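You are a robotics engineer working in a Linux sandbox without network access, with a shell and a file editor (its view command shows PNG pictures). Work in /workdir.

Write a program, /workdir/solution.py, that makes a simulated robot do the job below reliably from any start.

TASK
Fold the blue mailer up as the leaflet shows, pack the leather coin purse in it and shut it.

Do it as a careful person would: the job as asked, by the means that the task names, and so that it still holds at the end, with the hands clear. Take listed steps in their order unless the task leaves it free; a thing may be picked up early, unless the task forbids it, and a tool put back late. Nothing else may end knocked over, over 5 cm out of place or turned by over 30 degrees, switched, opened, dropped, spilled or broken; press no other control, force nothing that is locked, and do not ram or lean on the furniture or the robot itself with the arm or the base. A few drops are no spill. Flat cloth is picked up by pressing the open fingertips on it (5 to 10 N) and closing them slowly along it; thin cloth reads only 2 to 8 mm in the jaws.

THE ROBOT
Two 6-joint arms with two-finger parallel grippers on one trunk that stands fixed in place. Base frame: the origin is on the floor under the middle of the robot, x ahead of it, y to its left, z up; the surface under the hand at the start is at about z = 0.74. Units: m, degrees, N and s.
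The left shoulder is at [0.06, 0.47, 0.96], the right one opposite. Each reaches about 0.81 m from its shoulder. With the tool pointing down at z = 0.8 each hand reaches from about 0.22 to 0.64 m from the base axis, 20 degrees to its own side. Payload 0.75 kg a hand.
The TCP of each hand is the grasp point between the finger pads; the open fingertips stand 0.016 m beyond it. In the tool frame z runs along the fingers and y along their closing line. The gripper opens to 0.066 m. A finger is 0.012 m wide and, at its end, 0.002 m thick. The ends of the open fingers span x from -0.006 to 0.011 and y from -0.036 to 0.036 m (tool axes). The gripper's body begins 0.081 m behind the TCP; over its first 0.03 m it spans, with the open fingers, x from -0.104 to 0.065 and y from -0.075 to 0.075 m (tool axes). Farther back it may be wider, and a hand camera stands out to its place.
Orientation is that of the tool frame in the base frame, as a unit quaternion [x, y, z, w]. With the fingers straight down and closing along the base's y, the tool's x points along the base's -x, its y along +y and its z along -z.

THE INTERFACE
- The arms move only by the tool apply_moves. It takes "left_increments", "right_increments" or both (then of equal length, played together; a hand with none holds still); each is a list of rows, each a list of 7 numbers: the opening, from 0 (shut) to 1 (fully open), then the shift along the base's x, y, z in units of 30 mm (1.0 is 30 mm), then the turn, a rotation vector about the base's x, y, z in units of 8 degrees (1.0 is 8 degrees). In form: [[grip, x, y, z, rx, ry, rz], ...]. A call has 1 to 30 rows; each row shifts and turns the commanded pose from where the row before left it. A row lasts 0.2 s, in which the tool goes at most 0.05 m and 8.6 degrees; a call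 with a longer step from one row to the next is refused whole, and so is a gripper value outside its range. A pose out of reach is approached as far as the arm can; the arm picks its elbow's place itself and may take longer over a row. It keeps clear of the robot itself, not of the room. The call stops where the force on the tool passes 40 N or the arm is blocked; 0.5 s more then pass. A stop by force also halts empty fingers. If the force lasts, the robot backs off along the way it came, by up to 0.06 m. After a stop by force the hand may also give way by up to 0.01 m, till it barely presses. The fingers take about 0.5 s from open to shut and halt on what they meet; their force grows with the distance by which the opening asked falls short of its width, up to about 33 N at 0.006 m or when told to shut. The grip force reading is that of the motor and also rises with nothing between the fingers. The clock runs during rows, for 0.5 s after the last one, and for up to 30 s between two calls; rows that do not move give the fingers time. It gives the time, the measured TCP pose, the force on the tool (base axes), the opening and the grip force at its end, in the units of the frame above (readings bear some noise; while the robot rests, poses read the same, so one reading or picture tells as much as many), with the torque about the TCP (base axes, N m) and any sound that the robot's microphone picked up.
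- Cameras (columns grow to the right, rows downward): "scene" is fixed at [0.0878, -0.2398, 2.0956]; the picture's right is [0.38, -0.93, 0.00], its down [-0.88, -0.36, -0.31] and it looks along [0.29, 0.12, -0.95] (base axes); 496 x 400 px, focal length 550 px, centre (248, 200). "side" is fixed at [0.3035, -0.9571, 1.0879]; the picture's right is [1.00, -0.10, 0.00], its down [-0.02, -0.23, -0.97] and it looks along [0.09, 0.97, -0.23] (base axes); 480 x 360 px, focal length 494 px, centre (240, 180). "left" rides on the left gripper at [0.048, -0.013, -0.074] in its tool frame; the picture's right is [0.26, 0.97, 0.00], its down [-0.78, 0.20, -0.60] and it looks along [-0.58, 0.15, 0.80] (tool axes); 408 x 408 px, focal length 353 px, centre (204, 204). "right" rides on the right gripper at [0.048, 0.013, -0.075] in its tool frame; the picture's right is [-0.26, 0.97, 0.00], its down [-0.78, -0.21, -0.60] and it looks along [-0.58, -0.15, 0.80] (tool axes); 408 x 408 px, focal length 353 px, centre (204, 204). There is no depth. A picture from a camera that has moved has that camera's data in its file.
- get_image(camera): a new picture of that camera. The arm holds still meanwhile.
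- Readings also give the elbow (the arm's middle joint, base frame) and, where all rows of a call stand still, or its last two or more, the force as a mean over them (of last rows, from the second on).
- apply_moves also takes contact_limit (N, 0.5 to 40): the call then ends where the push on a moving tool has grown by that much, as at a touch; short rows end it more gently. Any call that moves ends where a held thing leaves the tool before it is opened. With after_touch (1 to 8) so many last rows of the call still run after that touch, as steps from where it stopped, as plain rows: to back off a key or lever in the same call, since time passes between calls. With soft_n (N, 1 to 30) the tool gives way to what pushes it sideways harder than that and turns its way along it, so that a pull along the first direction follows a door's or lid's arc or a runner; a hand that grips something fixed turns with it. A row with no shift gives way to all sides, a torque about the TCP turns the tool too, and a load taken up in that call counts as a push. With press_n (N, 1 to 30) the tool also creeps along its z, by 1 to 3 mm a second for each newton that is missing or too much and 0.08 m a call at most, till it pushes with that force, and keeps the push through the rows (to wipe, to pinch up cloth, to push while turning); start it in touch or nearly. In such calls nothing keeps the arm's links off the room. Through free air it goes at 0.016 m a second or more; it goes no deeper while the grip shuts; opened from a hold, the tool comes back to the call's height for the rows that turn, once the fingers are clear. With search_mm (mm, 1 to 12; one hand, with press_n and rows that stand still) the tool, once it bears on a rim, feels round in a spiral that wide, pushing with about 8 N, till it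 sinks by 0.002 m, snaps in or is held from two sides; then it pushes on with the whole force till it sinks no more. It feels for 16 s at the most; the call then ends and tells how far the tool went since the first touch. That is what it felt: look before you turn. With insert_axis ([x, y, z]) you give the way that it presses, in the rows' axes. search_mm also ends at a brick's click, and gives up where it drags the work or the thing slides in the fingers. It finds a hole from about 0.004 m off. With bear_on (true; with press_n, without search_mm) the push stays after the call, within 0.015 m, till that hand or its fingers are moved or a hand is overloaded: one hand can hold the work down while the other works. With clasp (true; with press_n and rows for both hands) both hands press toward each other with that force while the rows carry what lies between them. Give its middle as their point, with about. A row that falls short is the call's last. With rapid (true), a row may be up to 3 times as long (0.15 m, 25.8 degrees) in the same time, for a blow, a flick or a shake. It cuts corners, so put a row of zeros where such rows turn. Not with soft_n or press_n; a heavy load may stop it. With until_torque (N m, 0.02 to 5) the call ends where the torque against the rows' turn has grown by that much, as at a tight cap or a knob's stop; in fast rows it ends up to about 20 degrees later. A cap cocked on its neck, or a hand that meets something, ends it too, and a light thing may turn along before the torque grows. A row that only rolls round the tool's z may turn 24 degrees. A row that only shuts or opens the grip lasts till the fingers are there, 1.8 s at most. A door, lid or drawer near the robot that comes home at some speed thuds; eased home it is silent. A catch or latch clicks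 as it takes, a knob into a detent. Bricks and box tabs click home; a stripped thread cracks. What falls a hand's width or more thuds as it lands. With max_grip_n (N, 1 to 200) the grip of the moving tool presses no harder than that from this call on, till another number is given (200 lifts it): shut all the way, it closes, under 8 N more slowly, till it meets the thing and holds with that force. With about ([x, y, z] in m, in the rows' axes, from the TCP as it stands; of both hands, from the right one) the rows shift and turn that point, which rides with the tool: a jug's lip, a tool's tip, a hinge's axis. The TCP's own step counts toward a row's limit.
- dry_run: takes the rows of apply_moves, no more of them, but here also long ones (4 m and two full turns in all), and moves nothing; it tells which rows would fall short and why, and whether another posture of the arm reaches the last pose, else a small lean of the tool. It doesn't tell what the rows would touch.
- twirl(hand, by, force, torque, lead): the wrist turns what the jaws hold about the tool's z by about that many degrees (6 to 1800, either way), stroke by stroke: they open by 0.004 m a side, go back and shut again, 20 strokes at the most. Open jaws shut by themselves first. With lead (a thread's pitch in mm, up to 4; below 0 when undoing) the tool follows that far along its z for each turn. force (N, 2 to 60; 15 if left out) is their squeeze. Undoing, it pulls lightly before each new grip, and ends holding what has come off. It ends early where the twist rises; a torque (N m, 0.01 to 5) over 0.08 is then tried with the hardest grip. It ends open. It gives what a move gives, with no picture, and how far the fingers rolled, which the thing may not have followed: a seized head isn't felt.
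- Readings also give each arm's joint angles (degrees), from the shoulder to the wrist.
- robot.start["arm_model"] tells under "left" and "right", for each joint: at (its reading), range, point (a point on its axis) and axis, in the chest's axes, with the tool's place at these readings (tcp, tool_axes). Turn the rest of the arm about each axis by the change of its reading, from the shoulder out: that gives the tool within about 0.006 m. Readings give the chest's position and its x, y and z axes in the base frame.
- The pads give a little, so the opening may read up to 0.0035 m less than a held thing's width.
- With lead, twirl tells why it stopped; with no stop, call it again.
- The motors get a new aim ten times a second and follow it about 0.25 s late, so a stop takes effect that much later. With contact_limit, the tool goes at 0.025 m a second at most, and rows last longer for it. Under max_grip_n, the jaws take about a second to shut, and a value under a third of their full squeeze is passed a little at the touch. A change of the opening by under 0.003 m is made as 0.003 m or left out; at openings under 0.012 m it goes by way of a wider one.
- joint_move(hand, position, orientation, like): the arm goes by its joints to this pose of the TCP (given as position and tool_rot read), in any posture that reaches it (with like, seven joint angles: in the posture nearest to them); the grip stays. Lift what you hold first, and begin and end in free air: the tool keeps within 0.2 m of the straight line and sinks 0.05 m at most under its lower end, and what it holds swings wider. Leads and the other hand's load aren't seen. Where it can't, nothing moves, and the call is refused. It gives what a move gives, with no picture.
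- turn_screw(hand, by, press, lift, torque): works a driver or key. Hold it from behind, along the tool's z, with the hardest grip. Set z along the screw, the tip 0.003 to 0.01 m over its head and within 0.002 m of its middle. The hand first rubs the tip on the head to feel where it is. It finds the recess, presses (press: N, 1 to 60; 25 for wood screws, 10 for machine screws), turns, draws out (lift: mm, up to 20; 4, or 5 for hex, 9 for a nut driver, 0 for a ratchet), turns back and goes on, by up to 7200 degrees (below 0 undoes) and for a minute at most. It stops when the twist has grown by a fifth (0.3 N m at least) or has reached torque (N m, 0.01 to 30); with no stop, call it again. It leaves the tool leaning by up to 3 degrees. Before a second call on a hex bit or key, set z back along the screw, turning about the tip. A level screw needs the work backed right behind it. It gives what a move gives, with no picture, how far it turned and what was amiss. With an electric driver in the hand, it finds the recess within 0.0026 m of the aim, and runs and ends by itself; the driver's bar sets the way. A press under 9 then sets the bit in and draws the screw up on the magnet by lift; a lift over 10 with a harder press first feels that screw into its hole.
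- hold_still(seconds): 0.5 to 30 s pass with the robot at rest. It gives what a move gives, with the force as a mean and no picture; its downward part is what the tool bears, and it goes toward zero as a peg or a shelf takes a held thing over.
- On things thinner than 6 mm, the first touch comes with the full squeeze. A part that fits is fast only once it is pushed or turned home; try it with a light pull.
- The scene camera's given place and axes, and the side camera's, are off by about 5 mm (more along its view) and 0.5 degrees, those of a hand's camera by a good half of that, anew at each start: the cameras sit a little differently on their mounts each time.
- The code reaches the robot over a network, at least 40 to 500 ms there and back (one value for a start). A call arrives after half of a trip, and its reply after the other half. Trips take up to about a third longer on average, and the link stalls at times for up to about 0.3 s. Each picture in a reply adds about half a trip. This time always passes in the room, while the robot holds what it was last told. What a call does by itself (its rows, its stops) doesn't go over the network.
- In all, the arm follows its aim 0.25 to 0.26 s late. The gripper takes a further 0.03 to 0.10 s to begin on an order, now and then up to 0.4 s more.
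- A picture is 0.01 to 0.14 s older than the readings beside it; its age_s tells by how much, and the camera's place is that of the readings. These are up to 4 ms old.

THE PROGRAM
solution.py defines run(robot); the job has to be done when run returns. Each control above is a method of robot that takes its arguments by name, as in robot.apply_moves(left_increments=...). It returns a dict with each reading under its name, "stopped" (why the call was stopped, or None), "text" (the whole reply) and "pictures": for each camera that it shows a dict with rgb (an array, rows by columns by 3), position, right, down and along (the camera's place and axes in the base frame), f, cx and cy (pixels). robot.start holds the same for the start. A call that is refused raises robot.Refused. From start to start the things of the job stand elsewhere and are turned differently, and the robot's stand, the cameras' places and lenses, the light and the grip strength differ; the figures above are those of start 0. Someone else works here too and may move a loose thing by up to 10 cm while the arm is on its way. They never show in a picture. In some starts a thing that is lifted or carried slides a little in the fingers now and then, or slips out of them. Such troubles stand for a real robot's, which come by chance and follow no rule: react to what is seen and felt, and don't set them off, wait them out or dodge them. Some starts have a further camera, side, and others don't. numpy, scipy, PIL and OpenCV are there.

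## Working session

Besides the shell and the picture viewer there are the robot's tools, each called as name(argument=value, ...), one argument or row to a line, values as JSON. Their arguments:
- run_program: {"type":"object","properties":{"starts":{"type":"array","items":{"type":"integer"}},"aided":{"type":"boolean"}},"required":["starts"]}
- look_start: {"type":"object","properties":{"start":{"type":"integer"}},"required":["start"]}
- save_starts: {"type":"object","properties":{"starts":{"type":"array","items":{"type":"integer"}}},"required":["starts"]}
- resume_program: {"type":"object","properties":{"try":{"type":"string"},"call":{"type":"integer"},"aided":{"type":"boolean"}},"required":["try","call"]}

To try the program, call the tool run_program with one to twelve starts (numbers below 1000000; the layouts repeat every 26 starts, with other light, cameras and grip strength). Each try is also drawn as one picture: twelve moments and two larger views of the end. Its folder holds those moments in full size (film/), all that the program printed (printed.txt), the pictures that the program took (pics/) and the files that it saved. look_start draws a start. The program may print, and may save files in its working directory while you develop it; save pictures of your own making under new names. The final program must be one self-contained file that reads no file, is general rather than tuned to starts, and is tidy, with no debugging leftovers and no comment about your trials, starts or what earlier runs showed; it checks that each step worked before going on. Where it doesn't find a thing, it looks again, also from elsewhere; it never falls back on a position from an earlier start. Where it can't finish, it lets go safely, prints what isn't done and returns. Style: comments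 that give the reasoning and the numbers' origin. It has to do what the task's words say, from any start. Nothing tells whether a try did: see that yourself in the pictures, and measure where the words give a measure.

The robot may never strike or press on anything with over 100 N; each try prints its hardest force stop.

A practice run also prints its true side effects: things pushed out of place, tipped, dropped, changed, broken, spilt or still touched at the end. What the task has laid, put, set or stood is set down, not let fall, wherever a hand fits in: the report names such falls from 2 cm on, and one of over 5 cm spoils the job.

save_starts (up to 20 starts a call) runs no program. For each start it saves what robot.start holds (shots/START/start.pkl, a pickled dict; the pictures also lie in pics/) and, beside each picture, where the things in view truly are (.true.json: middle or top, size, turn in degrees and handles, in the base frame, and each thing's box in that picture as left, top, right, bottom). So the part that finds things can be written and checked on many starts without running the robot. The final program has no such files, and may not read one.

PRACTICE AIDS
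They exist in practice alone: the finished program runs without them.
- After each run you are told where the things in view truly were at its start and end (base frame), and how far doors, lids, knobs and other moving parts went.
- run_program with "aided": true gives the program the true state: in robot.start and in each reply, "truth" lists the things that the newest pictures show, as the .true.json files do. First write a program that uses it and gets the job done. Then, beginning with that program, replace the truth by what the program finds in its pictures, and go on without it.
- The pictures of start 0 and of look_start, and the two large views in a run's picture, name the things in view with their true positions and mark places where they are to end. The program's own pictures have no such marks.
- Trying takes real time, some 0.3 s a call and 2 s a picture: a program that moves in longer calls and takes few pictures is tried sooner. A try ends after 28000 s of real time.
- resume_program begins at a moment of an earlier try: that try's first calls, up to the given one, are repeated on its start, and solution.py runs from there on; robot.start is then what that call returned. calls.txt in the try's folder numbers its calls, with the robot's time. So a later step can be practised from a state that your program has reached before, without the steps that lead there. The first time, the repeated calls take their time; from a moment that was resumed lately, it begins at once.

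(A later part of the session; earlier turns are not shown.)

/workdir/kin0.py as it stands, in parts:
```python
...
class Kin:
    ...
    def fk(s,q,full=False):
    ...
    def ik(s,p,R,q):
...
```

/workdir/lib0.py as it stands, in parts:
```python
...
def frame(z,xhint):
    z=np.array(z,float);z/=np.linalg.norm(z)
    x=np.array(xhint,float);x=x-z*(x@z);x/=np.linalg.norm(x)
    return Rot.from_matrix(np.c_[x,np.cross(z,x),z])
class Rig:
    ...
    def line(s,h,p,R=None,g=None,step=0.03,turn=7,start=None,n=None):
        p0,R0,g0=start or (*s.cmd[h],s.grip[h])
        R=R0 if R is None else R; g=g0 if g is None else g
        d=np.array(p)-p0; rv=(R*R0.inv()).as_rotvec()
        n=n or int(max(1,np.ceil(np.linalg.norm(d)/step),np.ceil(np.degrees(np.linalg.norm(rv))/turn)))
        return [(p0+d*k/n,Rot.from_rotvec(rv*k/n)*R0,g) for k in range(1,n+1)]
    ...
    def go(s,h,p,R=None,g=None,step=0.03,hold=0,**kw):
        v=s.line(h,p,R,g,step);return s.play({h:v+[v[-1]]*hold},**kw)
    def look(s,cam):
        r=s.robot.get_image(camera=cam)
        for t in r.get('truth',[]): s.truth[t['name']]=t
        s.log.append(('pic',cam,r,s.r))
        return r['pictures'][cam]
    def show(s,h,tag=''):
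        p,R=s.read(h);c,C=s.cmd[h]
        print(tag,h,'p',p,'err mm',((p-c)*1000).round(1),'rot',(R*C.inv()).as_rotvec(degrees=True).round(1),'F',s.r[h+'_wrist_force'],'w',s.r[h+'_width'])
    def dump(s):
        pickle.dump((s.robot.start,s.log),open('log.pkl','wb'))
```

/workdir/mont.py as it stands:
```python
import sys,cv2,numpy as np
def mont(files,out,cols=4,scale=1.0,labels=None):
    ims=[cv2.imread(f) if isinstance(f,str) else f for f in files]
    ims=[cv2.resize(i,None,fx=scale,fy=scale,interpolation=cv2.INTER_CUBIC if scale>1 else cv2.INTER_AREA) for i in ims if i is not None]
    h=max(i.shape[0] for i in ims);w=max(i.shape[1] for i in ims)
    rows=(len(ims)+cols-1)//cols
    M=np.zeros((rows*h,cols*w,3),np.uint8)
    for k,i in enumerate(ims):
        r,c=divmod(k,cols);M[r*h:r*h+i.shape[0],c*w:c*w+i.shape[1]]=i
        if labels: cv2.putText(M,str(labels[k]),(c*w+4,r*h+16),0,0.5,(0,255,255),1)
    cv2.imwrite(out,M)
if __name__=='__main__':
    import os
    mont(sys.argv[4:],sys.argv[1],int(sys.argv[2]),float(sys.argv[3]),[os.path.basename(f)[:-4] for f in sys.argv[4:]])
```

```bash
cd /workdir; cat > kp0.py <<'E'
from kin0 import *
np.set_printoptions(suppress=True,linewidth=200,precision=2)
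def grav(k,q):
    p,R,Jm,P,A=k.fk(q,True)
    pts=[((P[1]+P[2])/2,0.8,2),((P[2]+P[4])/2,0.75,3),(P[4]+R[:,2]*0.09,0.75,6)]
    t=np.zeros(6)
    for x,m,n in pts:
        for i in range(n): t[i]+=np.cross(x-P[i],[0,0,-9.81*m])@A[i]
    return t,Jm
for s in(17,20):
  st,log=pickle.load(open(f'runs/004_start{s}/log.pkl','rb'))
  for h in('left','right'):
    k=Kin(st,h);prev=np.radians(st[h+'_joint angles'])[J];D=[]
    for e in log:
      if e[0]!='move':continue
      r=e[2];q=np.radians(r[h+'_joint angles'])[J]
      if np.abs(q-prev).max()<0.1: continue
      qc=k.ik(e[1][h][0],Rot.from_quat(e[1][h][1]).as_matrix(),q)
      qm=k.ik(np.array(r[h+'_position']),Rot.from_quat(r[h+'_tool_rot']).as_matrix(),q)
      g,Jm=grav(k,qm);tau=Jm.T@np.r_[r[h+'_wrist_force'],r[h+'_moment']]
      D.append((qm-qc,tau,g,q-prev,qc));prev=q
    E,T,G,DQ,QC=map(np.array,zip(*D))
    print(s,h)
    for j in range(6):
        A=np.c_[E[:,j],np.ones(len(E))];x=np.linalg.lstsq(A,T[:,j],rcond=None)[0]
        sel=np.abs(DQ[:,j])>0.05
        B=np.c_[np.sign(DQ[:,j]),np.ones(len(E))][sel];y=np.linalg.lstsq(B,np.degrees(E[sel,j]),rcond=None)[0]
        print('  ',j,'kp,c',x,'res',np.std(A@x-T[:,j]).round(2),'| band,bias deg',y,'res',np.std(B@y-np.degrees(E[sel,j])).round(2),'tau range',T[:,j].min().round(2),T[:,j].max().round(2))
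E
python3 kp0.py
```

```text
17 left
   0 kp,c [-84.76  -0.38] res 0.63 | band,bias deg [ 0.12 -0.19] res 0.21 tau range -2.07 1.18
   1 kp,c [21.69  0.72] res 1.11 | band,bias deg [-1.03  0.15] res 0.25 tau range -2.23 3.22
   2 kp,c [193.39  -2.13] res 2.7 | band,bias deg [-0.49  0.89] res 0.55 tau range -4.24 5.55
   3 kp,c [-1.25  0.05] res 0.22 | band,bias deg [-0.17  0.48] res 0.78 tau range -0.45 0.33
   4 kp,c [-0.63  0.42] res 2.45 | band,bias deg [ 0.04 -0.05] res 0.63 tau range -3.16 3.55
   5 kp,c [-0.28  0.01] res 0.05 | band,bias deg [ 0.58 -0.01] res 0.79 tau range -0.07 0.1
17 right
   0 kp,c [-32.01  -0.13] res 0.5 | band,bias deg [0.01 0.02] res 0.26 tau range -0.91 1.04
   1 kp,c [27.16  0.42] res 1.05 | band,bias deg [-0.91 -0.01] res 0.43 tau range -2.31 2.02
   2 kp,c [141.46  -1.63] res 2.96 | band,bias deg [-0.32  0.8 ] res 0.58 tau range -4.43 5.35
   3 kp,c [1.46 0.09] res 0.18 | band,bias deg [ 0.89 -0.8 ] res 1.56 tau range -0.42 0.42
   4 kp,c [0.62 0.27] res 2.19 | band,bias deg [-0.05  0.08] res 0.66 tau range -2.98 3.91
   5 kp,c [0.28 0.01] res 0.05 | band,bias deg [1.06 0.9 ] res 1.29 tau range -0.09 0.13
20 left
   0 kp,c [-21.34  -0.  ] res 0.55 | band,bias deg [ 0.08 -0.01] res 0.31 tau range -0.96 1.45
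   1 kp,c [5.73 0.82] res 1.21 | band,bias deg [-0.59 -0.11] res 0.42 tau range -1.39 3.47
   2 kp,c [133.98  -0.65] res 3.38 | band,bias deg [-0.5   0.53] res 0.68 tau range -4.17 6.45
   3 kp,c [ 0.87 -0.01] res 0.21 | band,bias deg [-0.22 -0.21] res 1.08 tau range -0.51 0.3
   4 kp,c [17.09  0.24] res 2.5 | band,bias deg [-0.02  0.16] res 0.97 tau range -3.12 4.85
   5 kp,c [-0.1   0.01] res 0.05 | band,bias deg [0.53 0.39] res 0.79 tau range -0.12 0.07
20 right
   0 kp,c [-28.91  -0.03] res 0.61 | band,bias deg [ 0.06 -0.07] res 0.3 tau range -1.25 1.44
   1 kp,c [22.16  0.61] res 1.38 | band,bias deg [-1.03 -0.01] res 0.44 tau range -2.55 2.59
   2 kp,c [199.97  -2.43] res 1.88 | band,bias deg [-0.66  0.98] res 0.51 tau range -4.31 5.21
   3 kp,c [-0.36  0.05] res 0.21 | band,bias deg [ 0.6  -0.79] res 1.48 tau range -0.34 0.4
   4 kp,c [-100.46    0.55] res 2.02 | band,bias deg [-0.34 -0.04] res 0.62 tau range -3.15 3.78
   5 kp,c [-0.27  0.  ] res 0.06 | band,bias deg [0.81 0.64] res 1.28 tau range -0.08 0.1
```

```bash
cd /workdir; cat > e2.py <<'E'
def run(robot):
    g=Rig(robot)
    R=frame([0.1,-0.4,-1],[-1,0,0]);p=np.array([0.36,0.12,0.85])
    g.go('left',p,R)
    for k in range(6): g.go('left',p,R)
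    for ax in (2,1,0):
        for sg in(1,-1,-1,1):
            for k in range(8):
                p=p.copy();p[ax]+=sg*0.004;g.go('left',p,R)
    for sg in(1,-1,1,-1):
        p=p.copy();p[2]+=sg*0.04;g.go('left',p,R,step=0.005)
        g.go('left',p,R,hold=5);g.go('left',p,R,hold=15)
    # press on the table beside the blank
    p=np.array([0.46,0.24,0.80]);g.go('left',p,R,g=0,hold=3)
    for k in range(16):
        p=p.copy();p[2]-=0.005;g.go('left',p,R)
    g.go('left',p,R,hold=15)
    for k in range(16):
        p=p.copy();p[2]+=0.005;g.go('left',p,R)
    g.dump()
E
cat lib0.py e2.py > solution.py
```

```text
(no output)
```

run_program(
  starts=[17],
)

```text
start 17: the program ran to its end; ended at 148 s after 149 calls; force stops 6, the hardest at 59 N; side effects: none; picture: runs/005_start17/film.png
truly, at the start (base frame, m): blue mailer middle [0.351, 0.014, 0.741], turned -87.0 degrees; leather coin purse middle [0.529, -0.206, 0.752], turned -82.0 degrees; blue mailer inside top [0.355, 0.014, 0.742], turned -87.0 degrees; blue mailer right inner wall middle [0.36, -0.149, 0.741], turned to 0.0 degrees (shut 90.0, open 0.0); blue mailer right wall top middle [0.358, -0.124, 0.741], turned to 0.0 degrees (shut 90.0, open 0.0); blue mailer right outer wall middle [0.357, -0.097, 0.741], turned to -0.0 degrees (shut 90.0, open 0.0); blue mailer right back ear middle [0.43, -0.088, 0.741], turned to 0.0 degrees (shut 90.0, open 0.0); blue mailer right front ear middle [0.283, -0.096, 0.741], turned to -0.0 degrees (shut 90.0, open 0.0); blue mailer left front ear middle [0.272, 0.116, 0.741], turned to -0.0 degrees (shut 90.0, open 0.0); blue mailer right lid wing middle [0.506, -0.072, 0.741], turned to 0.0 degrees (shut 90.0, open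 0.0); blue mailer left outer wall middle [0.345, 0.125, 0.741], turned to -0.0 degrees (shut 90.0, open 0.0); blue mailer front wall middle [0.276, 0.01, 0.741], turned to -0.0 degrees (shut 90.0, open 0.0); blue mailer left wall top middle [0.343, 0.151, 0.741], turned to 0.0 degrees (shut 90.0, open 0.0); blue mailer left inner wall middle [0.342, 0.177, 0.741], turned to 0.0 degrees (shut 90.0, open 0.0); blue mailer left back ear middle [0.418, 0.124, 0.741], turned to 0.0 degrees (shut 90.0, open 0.0); blue mailer back wall middle [0.426, 0.018, 0.741], turned to -0.0 degrees (shut 90.0, open 0.0)
truly, at the end (base frame, m): blue mailer middle [0.351, 0.014, 0.741], turned -87.0 degrees; leather coin purse middle [0.529, -0.206, 0.752], turned -82.0 degrees; blue mailer inside top [0.355, 0.014, 0.742], turned -87.0 degrees; blue mailer left back ear middle [0.418, 0.124, 0.741], turned to 0.0 degrees (shut 90.0, open 0.0); blue mailer left lid wing middle [0.496, 0.116, 0.741], turned to 0.0 degrees (shut 90.0, open 0.0); blue mailer left inner wall middle [0.342, 0.177, 0.741], turned to 0.0 degrees (shut 90.0, open 0.0); blue mailer left wall top middle [0.343, 0.151, 0.741], turned to 0.0 degrees (shut 90.0, open 0.0); blue mailer left outer wall middle [0.345, 0.125, 0.741], turned to -0.0 degrees (shut 90.0, open 0.0); blue mailer lid middle [0.499, 0.022, 0.741], turned to -0.0 degrees (shut 90.0, open 0.0); blue mailer left front ear middle [0.272, 0.116, 0.741], turned to -0.0 degrees (shut 90.0, open 0.0); blue mailer back wall middle [0.426, 0.018, 0.741], turned to -0.0 degrees (shut 90.0, open 0.0); blue mailer tuck flap middle [0.569, 0.025, 0.741], turned to -0.0 degrees (shut 90.0, open 0.0); blue mailer right inner wall middle [0.36, -0.149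, 0.741], turned to 0.0 degrees (shut 90.0, open 0.0); blue mailer right wall top middle [0.358, -0.124, 0.741], turned to 0.0 degrees (shut 90.0, open 0.0); blue mailer right outer wall middle [0.357, -0.097, 0.741], turned to -0.0 degrees (shut 90.0, open 0.0); blue mailer right back ear middle [0.43, -0.088, 0.741], turned to 0.0 degrees (shut 90.0, open 0.0)
truly, parts that move: blue mailer right inner wall turns from 90 (shut) to 0 (open) degrees: 0 at the start, 0 to 0 on the way, 0 at the end; blue mailer right wall top turns from 90 (shut) to 0 (open) degrees: 0 at the start, 0 to 0 on the way, 0 at the end; blue mailer right outer wall turns from 90 (shut) to 0 (open) degrees: -0 at the start, -0 to -0 on the way, -0 at the end; blue mailer right back ear turns from 90 (shut) to 0 (open) degrees: 0 at the start, 0 to 0 on the way, 0 at the end; blue mailer right front ear turns from 90 (shut) to 0 (open) degrees: -0 at the start, -0 to -0 on the way, -0 at the end; blue mailer left front ear turns from 90 (shut) to 0 (open) degrees: -0 at the start, -0 to -0 on the way, -0 at the end; blue mailer right lid wing turns from 90 (shut) to 0 (open) degrees: 0 at the start, 0 to 0 on the way, 0 at the end; blue mailer left outer wall turns from 90 (shut) to 0 (open) degrees: -0 at the start, -0 to -0 on the way, -0 at the end
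STOPPED stopped in row 1 (left hand): the force on the tool passed its limit at 42 N (the readings are from after the stop); the commanded pose is now the measured one
STOPPED stopped in row 2 (left hand): the force on the tool passed its limit at 50 N (the readings are from after the stop); the commanded pose is now the measured one
STOPPED stopped in row 2 (left hand): the force on the tool passed its limit at 59 N (the readings are from after the stop); the commanded pose is now the measured one
STOPPED stopped in row 4 (left hand): the force on the tool passed its limit at 51 N (the readings are from after the stop); the commanded pose is now the measured one
STOPPED stopped in row 2 (left hand): the force on the tool passed its limit at 42 N (the readings are from after the stop); the commanded pose is now the measured one
STOPPED stopped in row 1 (left hand): the force on the tool passed its limit at 40 N (the readings are from after the stop); the commanded pose is now the measured one
```

```bash
cd /workdir; python3 - <<'E'
from kin0 import *
np.set_printoptions(suppress=True,linewidth=200,precision=1)
st,log=pickle.load(open('runs/005_start17/log.pkl','rb'));h='left';k=Kin(st,h)
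for i,e in enumerate(log):
    if not(i<40 and (i<7 or i%2==0) or 39<i<72 and i%4==2 or 102<i<128): continue
    r=e[2];q=np.radians(r[h+'_joint angles'])[J]
    qc=k.ik(e[1][h][0],Rot.from_quat(e[1][h][1]).as_matrix(),q)
    qm=k.ik(np.array(r[h+'_position']),Rot.from_quat(r[h+'_tool_rot']).as_matrix(),q)
    print(i,r['time_s'],(e[1][h][0]*1000).round().astype(int),(r[h+'_position']-e[1][h][0])*1000,np.degrees(qm-qc),np.array(r[h+'_wrist_force']),'S' if r['stopped'] else '')
E
```

```text
0 2.2 [360 120 850] [-2.9 -1.   8.8] [ 0.4 -1.4  0.4 -0.5  0.3  0.9] [ 1.7 -1.9  4.8] 
1 3.0 [360 120 850] [-2.6 -0.1  6.7] [ 0.2 -1.3  0.7  0.2 -0.2  0. ] [ 2.1 -2.5  4.5] 
2 3.8 [360 120 850] [-2.7  0.1  6.5] [ 0.2 -1.3  0.8  0.2 -0.2 -0. ] [ 1.2 -1.5  4.4] 
3 4.6 [360 120 850] [-2.8  0.3  6.2] [ 0.2 -1.2  0.8  0.4 -0.1 -0.2] [ 0.6 -1.2  4. ] 
4 5.4 [360 120 850] [-2.9  0.4  5.9] [ 0.2 -1.2  0.8  0.4 -0.2 -0.2] [ 0.5 -1.1  3.5] 
5 6.2 [360 120 850] [-3.   0.5  5.7] [ 0.2 -1.2  0.8  0.2 -0.2 -0. ] [-0.1 -0.5  3.7] 
6 7.1 [360 120 850] [-3.1  0.6  5.5] [ 0.2 -1.2  0.9  0.2 -0.2 -0.1] [ 0.8 -0.1  2.8] 
8 8.7 [360 120 858] [-4.7  3.1 -3.4] [ 0.1 -0.3  1.3  0.5 -0.7 -0.5] [-3.3  3.1 -2.8] 
10 10.3 [360 120 866] [ -6.5   4.6 -11.2] [ 0.1  0.6  1.4  0.6 -0.5 -0.6] [-1.4  2.3 -7.5] 
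12 11.9 [360 120 874] [ -7.3   5.5 -14.7] [ 0.1  0.9  1.6  0.5 -0.7 -0.4] [-0.7  0.4 -9.2] 
14 13.5 [360 120 882] [ -6.9   5.2 -14.7] [ 0.1  0.9  1.5  0.4 -0.6 -0.4] [-1.4 -0.3 -9. ] 
16 15.1 [360 120 874] [-3.9  2.3 -4.4] [ 0.1  0.1  0.7  0.2 -0.  -0.1] [ 3.9 -4.1 -1.1] 
18 16.7 [360 120 866] [-2.9  1.2  2.8] [ 0.1 -0.8  0.7  0.3  0.  -0.1] [ 4.7 -5.   3.1] 
20 18.3 [360 120 858] [-1.8  0.3  8.3] [ 0.1 -1.4  0.6  0.3  0.1 -0.2] [ 1.4 -1.6  5.3] 
22 20.0 [360 120 850] [-1.9  0.5  9.4] [ 0.1 -1.6  0.7  0.1  0.   0.2] [ 1.5 -2.3  6.1] 
24 21.7 [360 120 842] [-1.5  0.   8.3] [ 0.1 -1.4  0.6  0.2 -0.1  0.1] [ 2.  -1.5  5.2] 
26 23.4 [360 120 834] [-2.   0.7  8.5] [ 0.  -1.6  0.8  0.4  0.  -0.3] [ 1.4 -2.3  5.4] 
28 25.0 [360 120 826] [-2.1  0.9  8.5] [ 0.  -1.6  0.9  0.4 -0.  -0.2] [ 2.5 -1.6  6.3] 
30 26.6 [360 120 818] [-2.   0.8  8.4] [ 0.  -1.6  1.1  0.7 -0.3 -0.5] [ 2.1 -1.6  5.3] 
32 28.2 [360 120 826] [-4.   2.8 -0.7] [ 0.  -0.5  1.2  0.8 -0.5 -0.9] [-1.7  0.2 -1.5] 
34 29.8 [360 120 834] [-6.7  5.5 -9.8] [ 0.   0.4  1.5  0.8 -0.7 -0.9] [-1.2 -0.3 -7.1] 
36 31.4 [360 120 842] [ -8.    6.6 -13.8] [ 0.1  0.8  1.6  0.6 -0.6 -0.5] [-2.3 -0.5 -9.7] 
38 33.0 [360 120 850] [ -7.2   5.7 -14.6] [ 0.1  1.   1.4  0.5 -0.6 -0.4] [-2.   1.4 -9.9] 
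42 36.2 [360 136 850] [-4.4  2.6 -9.4] [ 0.   0.9  0.4  0.4  0.1 -0.4] [  9.7 -10.3  -5.1] 
46 39.5 [360 152 850] [-4.   1.8 -7.5] [ 0.   0.8  0.2  0.3  0.4 -0.3] [ 9.7 -9.  -4.4] 
50 42.7 [360 136 850] [-4.8  5.2 -0.2] [-0.2 -0.9  1.4  0.5 -0.1 -0.4] [-6.3  7.6  0.1] 
54 46.0 [360 120 850] [-3.5  4.7  4.4] [-0.2 -1.5  1.6  0.5 -0.4 -0.5] [-8.   9.8  0.7] 
58 49.2 [360 104 850] [-2.9  6.2  3.3] [-0.4 -1.5  2.   0.8 -0.8 -1. ] [-9.6  9.5  0.3] 
62 52.4 [360  88 850] [-2.4  5.4  3.8] [-0.3 -1.4  1.7  0.4 -0.6 -0.5] [-8.7 10.5  0.9] 
66 55.6 [360 104 850] [-4.7  2.6 -5.9] [ 0.1  0.3  0.8  0.2 -0.1 -0.1] [ 8.7 -8.7 -0.9] 
70 58.9 [360 120 850] [ -4.8   2.6 -10.9] [ 0.1  1.1  0.5  0.4 -0.  -0.3] [ 10.3 -10.3  -4.7] 
103 87.1 [360 120 890] [ -6.6   5.1 -14.6] [ 0.1  0.9  1.5  0.4 -0.6 -0.4] [-0.7 -0.1 -9. ] 
104 88.9 [360 120 890] [ -6.1   4.8 -13.4] [ 0.1  0.8  1.4  0.4 -0.6 -0.4] [ 0.  -0.6 -7.4] 
105 92.7 [360 120 890] [ -5.4   4.  -11.8] [ 0.1  0.7  1.2  0.3 -0.5 -0.3] [ 1.3 -1.8 -7.1] 
106 95.1 [360 120 850] [-1.5  0.1  8.1] [ 0.1 -1.4  0.6  0.2 -0.1 -0.1] [ 2.  -2.3  5.5] 
107 96.9 [360 120 850] [-2.   0.7  6.9] [ 0.  -1.3  0.8  0.5 -0.2 -0.4] [ 1.3 -1.6  4.8] 
108 100.7 [360 120 850] [-2.1  1.3  5.7] [-0.  -1.2  0.9  0.5 -0.2 -0.3] [-0.3 -0.6  4.8] 
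109 103.1 [360 120 890] [ -6.1   5.1 -14.6] [ 0.   1.   1.4  0.4 -0.6 -0.4] [-0.7 -0.5 -8.1] 
110 104.9 [360 120 890] [ -5.8   4.7 -13.8] [ 0.   0.9  1.4  0.4 -0.6 -0.4] [-0.7 -0.9 -7.6] 
111 108.8 [360 120 890] [ -5.1   4.4 -12. ] [-0.   0.7  1.2  0.4 -0.5 -0.5] [ 1.9 -1.4 -7.2] 
112 111.2 [360 120 850] [-1.4  0.7  8.1] [ 0.  -1.5  0.7  0.2 -0.1 -0.1] [ 2.4 -2.4  5.8] 
113 113.0 [360 120 850] [-1.8  1.3  7.3] [-0.  -1.4  0.9  0.5 -0.2 -0.3] [ 1.1 -0.4  5.7] 
114 116.8 [360 120 850] [-2.4  1.7  6.5] [-0.  -1.4  1.   0.4 -0.1 -0.1] [0.  0.3 4.1] 
115 119.2 [460 240 800] [-4.6  2.6  3.9] [-0.3 -1.3  1.7  1.5 -0.4 -1.4] [-11.6   3.5   3.3] 
116 120.0 [460 240 795] [-5.6  2.1  5.1] [-0.3 -1.4  1.6  1.3  0.1 -1.1] [-7.5  2.8  5.2] 
117 120.8 [460 240 790] [-5.2  2.   5.6] [-0.3 -1.4  1.5  1.3  0.2 -1. ] [-6.4  1.4  4.9] 
118 121.7 [460 240 785] [-3.7  1.7  6.3] [-0.4 -1.4  1.5  1.8 -0.  -1.7] [-3.7  2.2  4.4] 
119 122.5 [460 240 780] [-4.2  2.2  6.2] [-0.4 -1.4  1.4  1.2  0.3 -1.4] [-3.2  2.   4.8] 
120 123.3 [460 240 775] [-4.3  2.3  5.9] [-0.4 -1.4  1.4  1.3  0.3 -1.5] [-4.5  2.   5.2] 
121 124.1 [460 240 770] [-3.5  2.1  6.9] [-0.4 -1.5  1.3  1.2  0.3 -1.4] [-1.4  1.4  5.1] 
122 124.9 [460 240 765] [-4.   2.4  6.5] [-0.4 -1.5  1.5  1.4  0.1 -1.3] [-4.4  1.9  5.1] 
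123 125.7 [460 240 760] [-4.   2.3  5.9] [-0.4 -1.4  1.4  1.4  0.2 -1.4] [-4.7  2.2  4.6] 
124 126.5 [460 240 755] [-4.5  2.4  5.4] [-0.3 -1.4  1.5  1.3  0.1 -1.3] [-5.3  2.8  5.3] 
125 127.3 [460 240 750] [-4.2  2.3  6.3] [-0.4 -1.5  1.6  1.5  0.1 -1.5] [-4.7  1.7  5.7] 
126 128.2 [460 240 745] [-3.9  2.1 10.2] [-0.4 -2.   1.7  1.6  0.4 -1.9] [-9.1  6.5 14.8] 
127 129.0 [460 240 740] [-3.5  1.9 14.9] [-0.6 -2.6  1.6  1.3  1.2 -1.6] [-12.5   8.6  23.9] 
```

```bash
cd /workdir; python3 - <<'E'
from kin0 import *
np.set_printoptions(suppress=True,linewidth=200,precision=2)
st,log=pickle.load(open('runs/005_start17/log.pkl','rb'));h='left';k=Kin(st,h)
E=[];T=[]
for i,e in enumerate(log[:129]):
    r=e[2];q=np.radians(r[h+'_joint angles'])[J]
    if r['stopped']: break
    qc=k.ik(e[1][h][0],Rot.from_quat(e[1][h][1]).as_matrix(),q)
    qm=k.ik(np.array(r[h+'_position']),Rot.from_quat(r[h+'_tool_rot']).as_matrix(),q)
    Jm=k.fk(qm,True)[2];F=np.array(r[h+'_wrist_force']);M=np.array(r[h+'_moment'])
    E.append(np.degrees(qm-qc));T.append(Jm.T@np.r_[F,M])
    if i in(6,14,22,46,58,124,125,126,127):print(i,E[-1],Jm[:3].T@F,T[-1],M,np.degrees(qm).round())
E=np.array(E);T=np.array(T)
for j in range(6):
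    A=np.c_[E[:,:3],np.ones(len(E))][:115];x=np.linalg.lstsq(A,T[:115,j],rcond=None)[0];print(j,x,np.std(A@x-T[:115,j]))
E
```

```text
6 [ 0.19 -1.21  0.85  0.23 -0.2  -0.06] [-0.25 -1.35 -1.08  0.05 -0.3  -0.  ] [-0.19 -1.16 -0.9   0.04 -0.1  -0.01] [ 0.11  0.15 -0.06] [ 45.  19. 109.  21.  34.  30.]
14 [ 0.1   0.92  1.52  0.44 -0.64 -0.4 ] [ 0.57  4.13  3.01 -0.17  0.64  0.  ] [ 0.46  3.76  2.65 -0.14  0.26  0.02] [-0.23 -0.29  0.11] [ 45.  18. 108.  19.  38.  32.]
22 [ 0.09 -1.64  0.71  0.1   0.04  0.16] [ 0.16 -3.06 -2.85  0.32 -0.79 -0.  ] [ 0.27 -2.71 -2.49  0.3  -0.41 -0.01] [ 0.21  0.29 -0.11] [ 45.  19. 109.  21.  34.  30.]
46 [ 0.03  0.83  0.22  0.33  0.37 -0.25] [-0.4   0.34 -3.85  0.29 -2.22 -0.  ] [-0.3   0.55 -3.64  0.24 -1.99 -0.04] [ 0.12  0.17 -0.1 ] [ 41.  18. 114.  24.  34.  24.]
58 [-0.36 -1.54  1.97  0.81 -0.83 -0.97] [ 0.63  1.3   4.87 -0.29  2.47  0.  ] [ 0.53  1.01  4.58 -0.22  2.17  0.04] [-0.21 -0.2   0.1 ] [ 46.  20. 107.  20.  34.  32.]
124 [-0.32 -1.36  1.52  1.3   0.1  -1.28] [ 0.1  -1.2   1.23 -0.13  0.92  0.  ] [ 0.26 -0.92  1.52 -0.16  1.28 -0.02] [-0.03  0.32 -0.16] [ 22.  34. 107.  38.  31.  -8.]
125 [-0.35 -1.48  1.59  1.51  0.07 -1.5 ] [ 0.4  -1.56  0.75 -0.01  0.83  0.  ] [ 0.57 -1.21  1.11 -0.06  1.23 -0.02] [ 0.02  0.37 -0.17] [ 22.  34. 107.  39.  31.  -9.]
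126 [-0.44 -2.01  1.68  1.6   0.45 -1.87] [-0.5  -4.47  1.09 -0.16  1.47  0.  ] [-0.22 -3.96  1.6  -0.27  2.06 -0.05] [ 0.03  0.54 -0.28] [ 22.  35. 107.  39.  31. -10.]
127 [-0.56 -2.6   1.62  1.3   1.18 -1.6 ] [-0.56 -7.79  0.61 -0.05  2.04  0.  ] [-0.19 -7.08  1.32 -0.18  2.85 -0.05] [ 0.03  0.75 -0.37] [ 22.  35. 107.  40.  31. -11.]
0 [ 1.46 -0.13  0.73 -0.8 ] 0.2865344164433914
1 [-0.31  1.58  2.95 -2.16] 0.4070630829770295
2 [ 0.01 -0.12  6.2  -6.7 ] 0.9229856512467667
3 [ 0.22 -0.03 -0.39  0.4 ] 0.09757730187861269
4 [ 0.07 -0.52  2.33 -2.79] 0.4103656408249451
5 [-0.05  0.01  0.03 -0.04] 0.030718333781388572
```

```bash
cd /workdir; cat > e3.py <<'E'
def run(robot):
    g=Rig(robot)
    # left camera looks horizontally at the right hand
    def aim(al,pos):
        # tool frame whose camera looks along al
        a=np.array([-0.58,0.15,0.8]);a/=np.linalg.norm(a)
        best=frame(al,[0,0,1])*frame(a,[1,0,0]).inv()
        return pos-best.apply([0.048,-0.013,-0.074]),best
    g.go('right',[0.36,-0.10,0.86],frame([0,0,-1],[-1,0,0]),hold=3)
    p,R=aim([0,-1,0],np.array([0.36,0.16,0.93]))
    g.go('left',p,R,hold=3);g.show('left');g.show('right')
    g.look('left')
    g.go('right',[0.36,-0.10,0.86],g=0,hold=3);g.look('left')
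    g.go('right',[0.36,-0.10,0.86],frame([0,0,-1],[0,-1,0]),g=0,hold=3);g.look('left')
    g.go('right',[0.36,-0.10,0.86],g=1,hold=3);g.look('left')
    g.go('right',[0.36,-0.02,0.91],g=0.5,hold=3);g.look('left')
    g.go('right',[0.36,-0.02,0.91],g=0,hold=3);g.look('left')
    g.go('right',[0.36,-0.04,0.91],frame([0,0,-1],[-1,0,0]),g=0,hold=3);g.look('left')
    g.dump()
E
cat lib0.py e3.py > solution.py
```

```text
(no output)
```

run_program(
  starts=[17],
)

```text
start 17: the program ran to its end; ended at 24 s after 15 calls; force stops 0; side effects: none; picture: runs/006_start17/film.png
truly, at the start (base frame, m): blue mailer middle [0.351, 0.014, 0.741], turned -87.0 degrees; leather coin purse middle [0.529, -0.206, 0.752], turned -82.0 degrees; blue mailer inside top [0.355, 0.014, 0.742], turned -87.0 degrees; blue mailer right inner wall middle [0.36, -0.149, 0.741], turned to 0.0 degrees (shut 90.0, open 0.0); blue mailer right wall top middle [0.358, -0.124, 0.741], turned to 0.0 degrees (shut 90.0, open 0.0); blue mailer right outer wall middle [0.357, -0.097, 0.741], turned to -0.0 degrees (shut 90.0, open 0.0); blue mailer right back ear middle [0.43, -0.088, 0.741], turned to 0.0 degrees (shut 90.0, open 0.0); blue mailer right front ear middle [0.283, -0.096, 0.741], turned to -0.0 degrees (shut 90.0, open 0.0); blue mailer left front ear middle [0.272, 0.116, 0.741], turned to -0.0 degrees (shut 90.0, open 0.0); blue mailer right lid wing middle [0.506, -0.072, 0.741], turned to 0.0 degrees (shut 90.0, open 0.0); blue mailer left outer wall middle [0.345, 0.125, 0.741], turned to -0.0 degrees (shut 90.0, open 0.0); blue mailer front wall middle [0.276, 0.01, 0.741], turned to -0.0 degrees (shut 90.0, open 0.0); blue mailer left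 wall top middle [0.343, 0.151, 0.741], turned to 0.0 degrees (shut 90.0, open 0.0); blue mailer left inner wall middle [0.342, 0.177, 0.741], turned to 0.0 degrees (shut 90.0, open 0.0); blue mailer left back ear middle [0.418, 0.124, 0.741], turned to 0.0 degrees (shut 90.0, open 0.0); blue mailer back wall middle [0.426, 0.018, 0.741], turned to -0.0 degrees (shut 90.0, open 0.0)
truly, at the end (base frame, m): blue mailer middle [0.351, 0.014, 0.741], turned -87.0 degrees; leather coin purse middle [0.529, -0.206, 0.752], turned -82.0 degrees; blue mailer inside top [0.355, 0.014, 0.742], turned -87.0 degrees; blue mailer right outer wall middle [0.357, -0.097, 0.741], turned to -0.0 degrees (shut 90.0, open 0.0); blue mailer right wall top middle [0.358, -0.124, 0.741], turned to 0.0 degrees (shut 90.0, open 0.0); blue mailer back wall middle [0.426, 0.018, 0.741], turned to -0.0 degrees (shut 90.0, open 0.0); blue mailer right back ear middle [0.43, -0.088, 0.741], turned to 0.0 degrees (shut 90.0, open 0.0); blue mailer front wall middle [0.276, 0.01, 0.741], turned to -0.0 degrees (shut 90.0, open 0.0); blue mailer right front ear middle [0.283, -0.096, 0.741], turned to -0.0 degrees (shut 90.0, open 0.0); blue mailer right inner wall middle [0.36, -0.149, 0.741], turned to 0.0 degrees (shut 90.0, open 0.0); blue mailer left outer wall middle [0.345, 0.125, 0.741], turned to -0.0 degrees (shut 90.0, open 0.0); blue mailer left back ear middle [0.418, 0.124, 0.741], turned to 0.0 degrees (shut 90.0, open 0.0); blue mailer right lid wing middle [0.506, -0.072, 0.741], turned to 0.0 degrees (shut 90.0, open 0.0); blue mailer lid middle [0.499, 0.022, 0.741], turned to -0.0 degrees (shut 90.0, open 0.0); blue mailer left wall top middle [0.343, 0.151, 0.741], turned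 to 0.0 degrees (shut 90.0, open 0.0); blue mailer left front ear middle [0.272, 0.116, 0.741], turned to -0.0 degrees (shut 90.0, open 0.0)
truly, parts that move: blue mailer right inner wall turns from 90 (shut) to 0 (open) degrees: 0 at the start, 0 to 0 on the way, 0 at the end; blue mailer right wall top turns from 90 (shut) to 0 (open) degrees: 0 at the start, 0 to 0 on the way, 0 at the end; blue mailer right outer wall turns from 90 (shut) to 0 (open) degrees: -0 at the start, -0 to -0 on the way, -0 at the end; blue mailer right back ear turns from 90 (shut) to 0 (open) degrees: 0 at the start, 0 to 0 on the way, 0 at the end; blue mailer right front ear turns from 90 (shut) to 0 (open) degrees: -0 at the start, -0 to -0 on the way, -0 at the end; blue mailer left front ear turns from 90 (shut) to 0 (open) degrees: -0 at the start, -0 to -0 on the way, -0 at the end; blue mailer right lid wing turns from 90 (shut) to 0 (open) degrees: 0 at the start, 0 to 0 on the way, 0 at the end; blue mailer left outer wall turns from 90 (shut) to 0 (open) degrees: -0 at the start, -0 to -0 on the way, -0 at the end
 left p [0.3598 0.0723 0.938 ] err mm [-1.1  1.3  3.5] rot [1.8 1.3 0.9] F [-5.3, 5.1, 8.0] w 0.0659
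 right p [ 0.3599 -0.1028  0.8623] err mm [-0.1 -2.8  2.3] rot [-0.1 -0.1 -0.2] F [-5.3, -6.5, 2.7] w 0.0659
```

```bash
cd /workdir; python3 mont.py v/a.png 4 1.2 $(ls runs/006_start17/pics/*left.png | tail -7)
```

```text
(no output)
```

View /workdir/v/a.png

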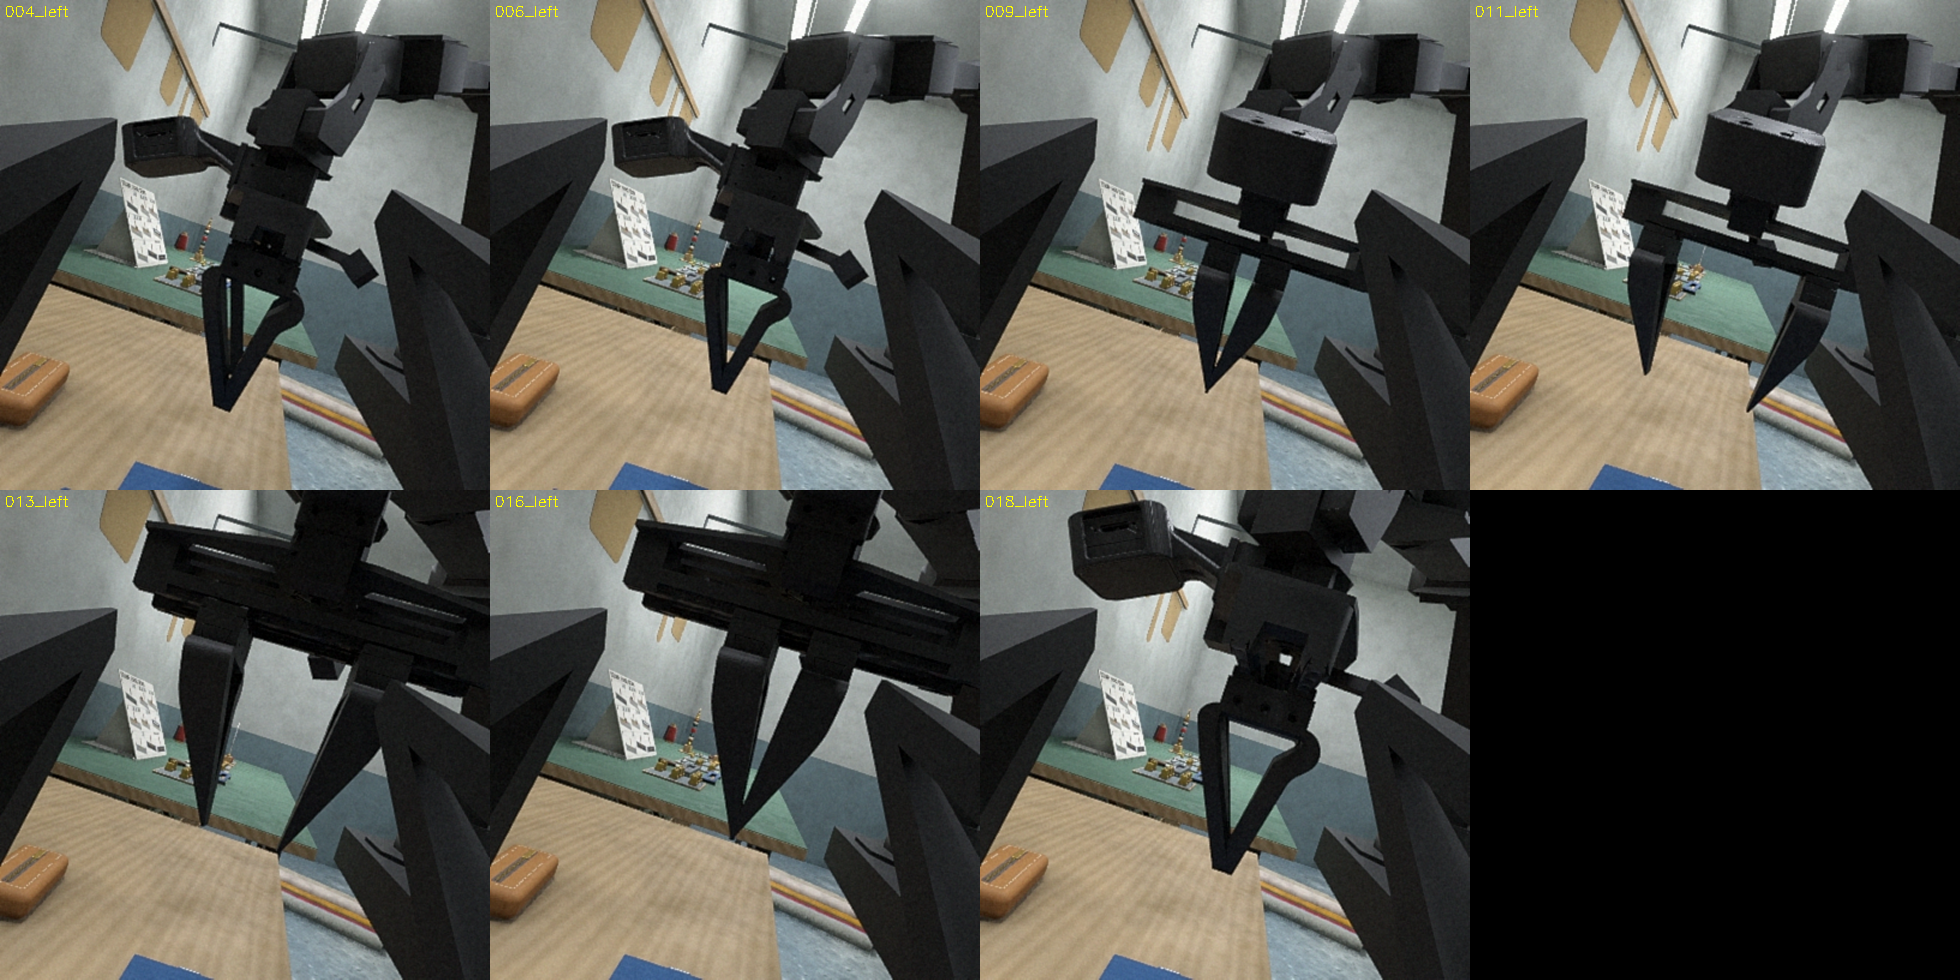

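```bash
cd /workdir; python3 - <<'E'
import pickle,numpy as np,cv2
from scipy.spatial.transform import Rotation as Rot
st,log=pickle.load(open('runs/006_start17/log.pkl','rb'))
P=[e for e in log if e[0]=='pic'];out=[]
for k,ax in((1,0),(6,0),(4,1),(5,1)):
    e=P[k];pic=e[2]['pictures']['left'];r=e[3];p=np.array(r['right_position']);R=Rot.from_quat(r['right_tool_rot']).as_matrix()
    s=3
    a,b=np.meshgrid(np.arange(-120*s,90*s)/s,np.arange(-210*s,40*s)/s)
    X=p+(a[...,None]*R[:,ax]+b[...,None]*R[:,2])/1000-pic['position'];d=X@pic['along']
    im=cv2.remap(pic['rgb'][...,::-1].copy(),(203.5+353*(X@pic['right'])/d).astype('f4'),(203.5+353*(X@pic['down'])/d).astype('f4'),cv2.INTER_CUBIC)
    im=(255*(im/255.)**0.55).astype('u1')
    for u in range(-120,90,20): cv2.line(im,((u+120)*s,0),((u+120)*s,2000),(0,160,255),1);cv2.putText(im,str(u),((u+120)*s+2,12),0,0.4,(0,0,255),1)
    for v in range(-200,40,20): cv2.line(im,(0,(v+210)*s),(2000,(v+210)*s),(0,160,255),1);cv2.putText(im,str(v),(2,(v+210)*s-2),0,0.4,(0,0,255),1)
    out.append(im);print(r['right_width'])
cv2.imwrite('v/a.png',np.vstack([np.hstack(out[:2]),np.hstack(out[2:])]))
E
```

```text
0.0
0.0
0.0328
0.0
```

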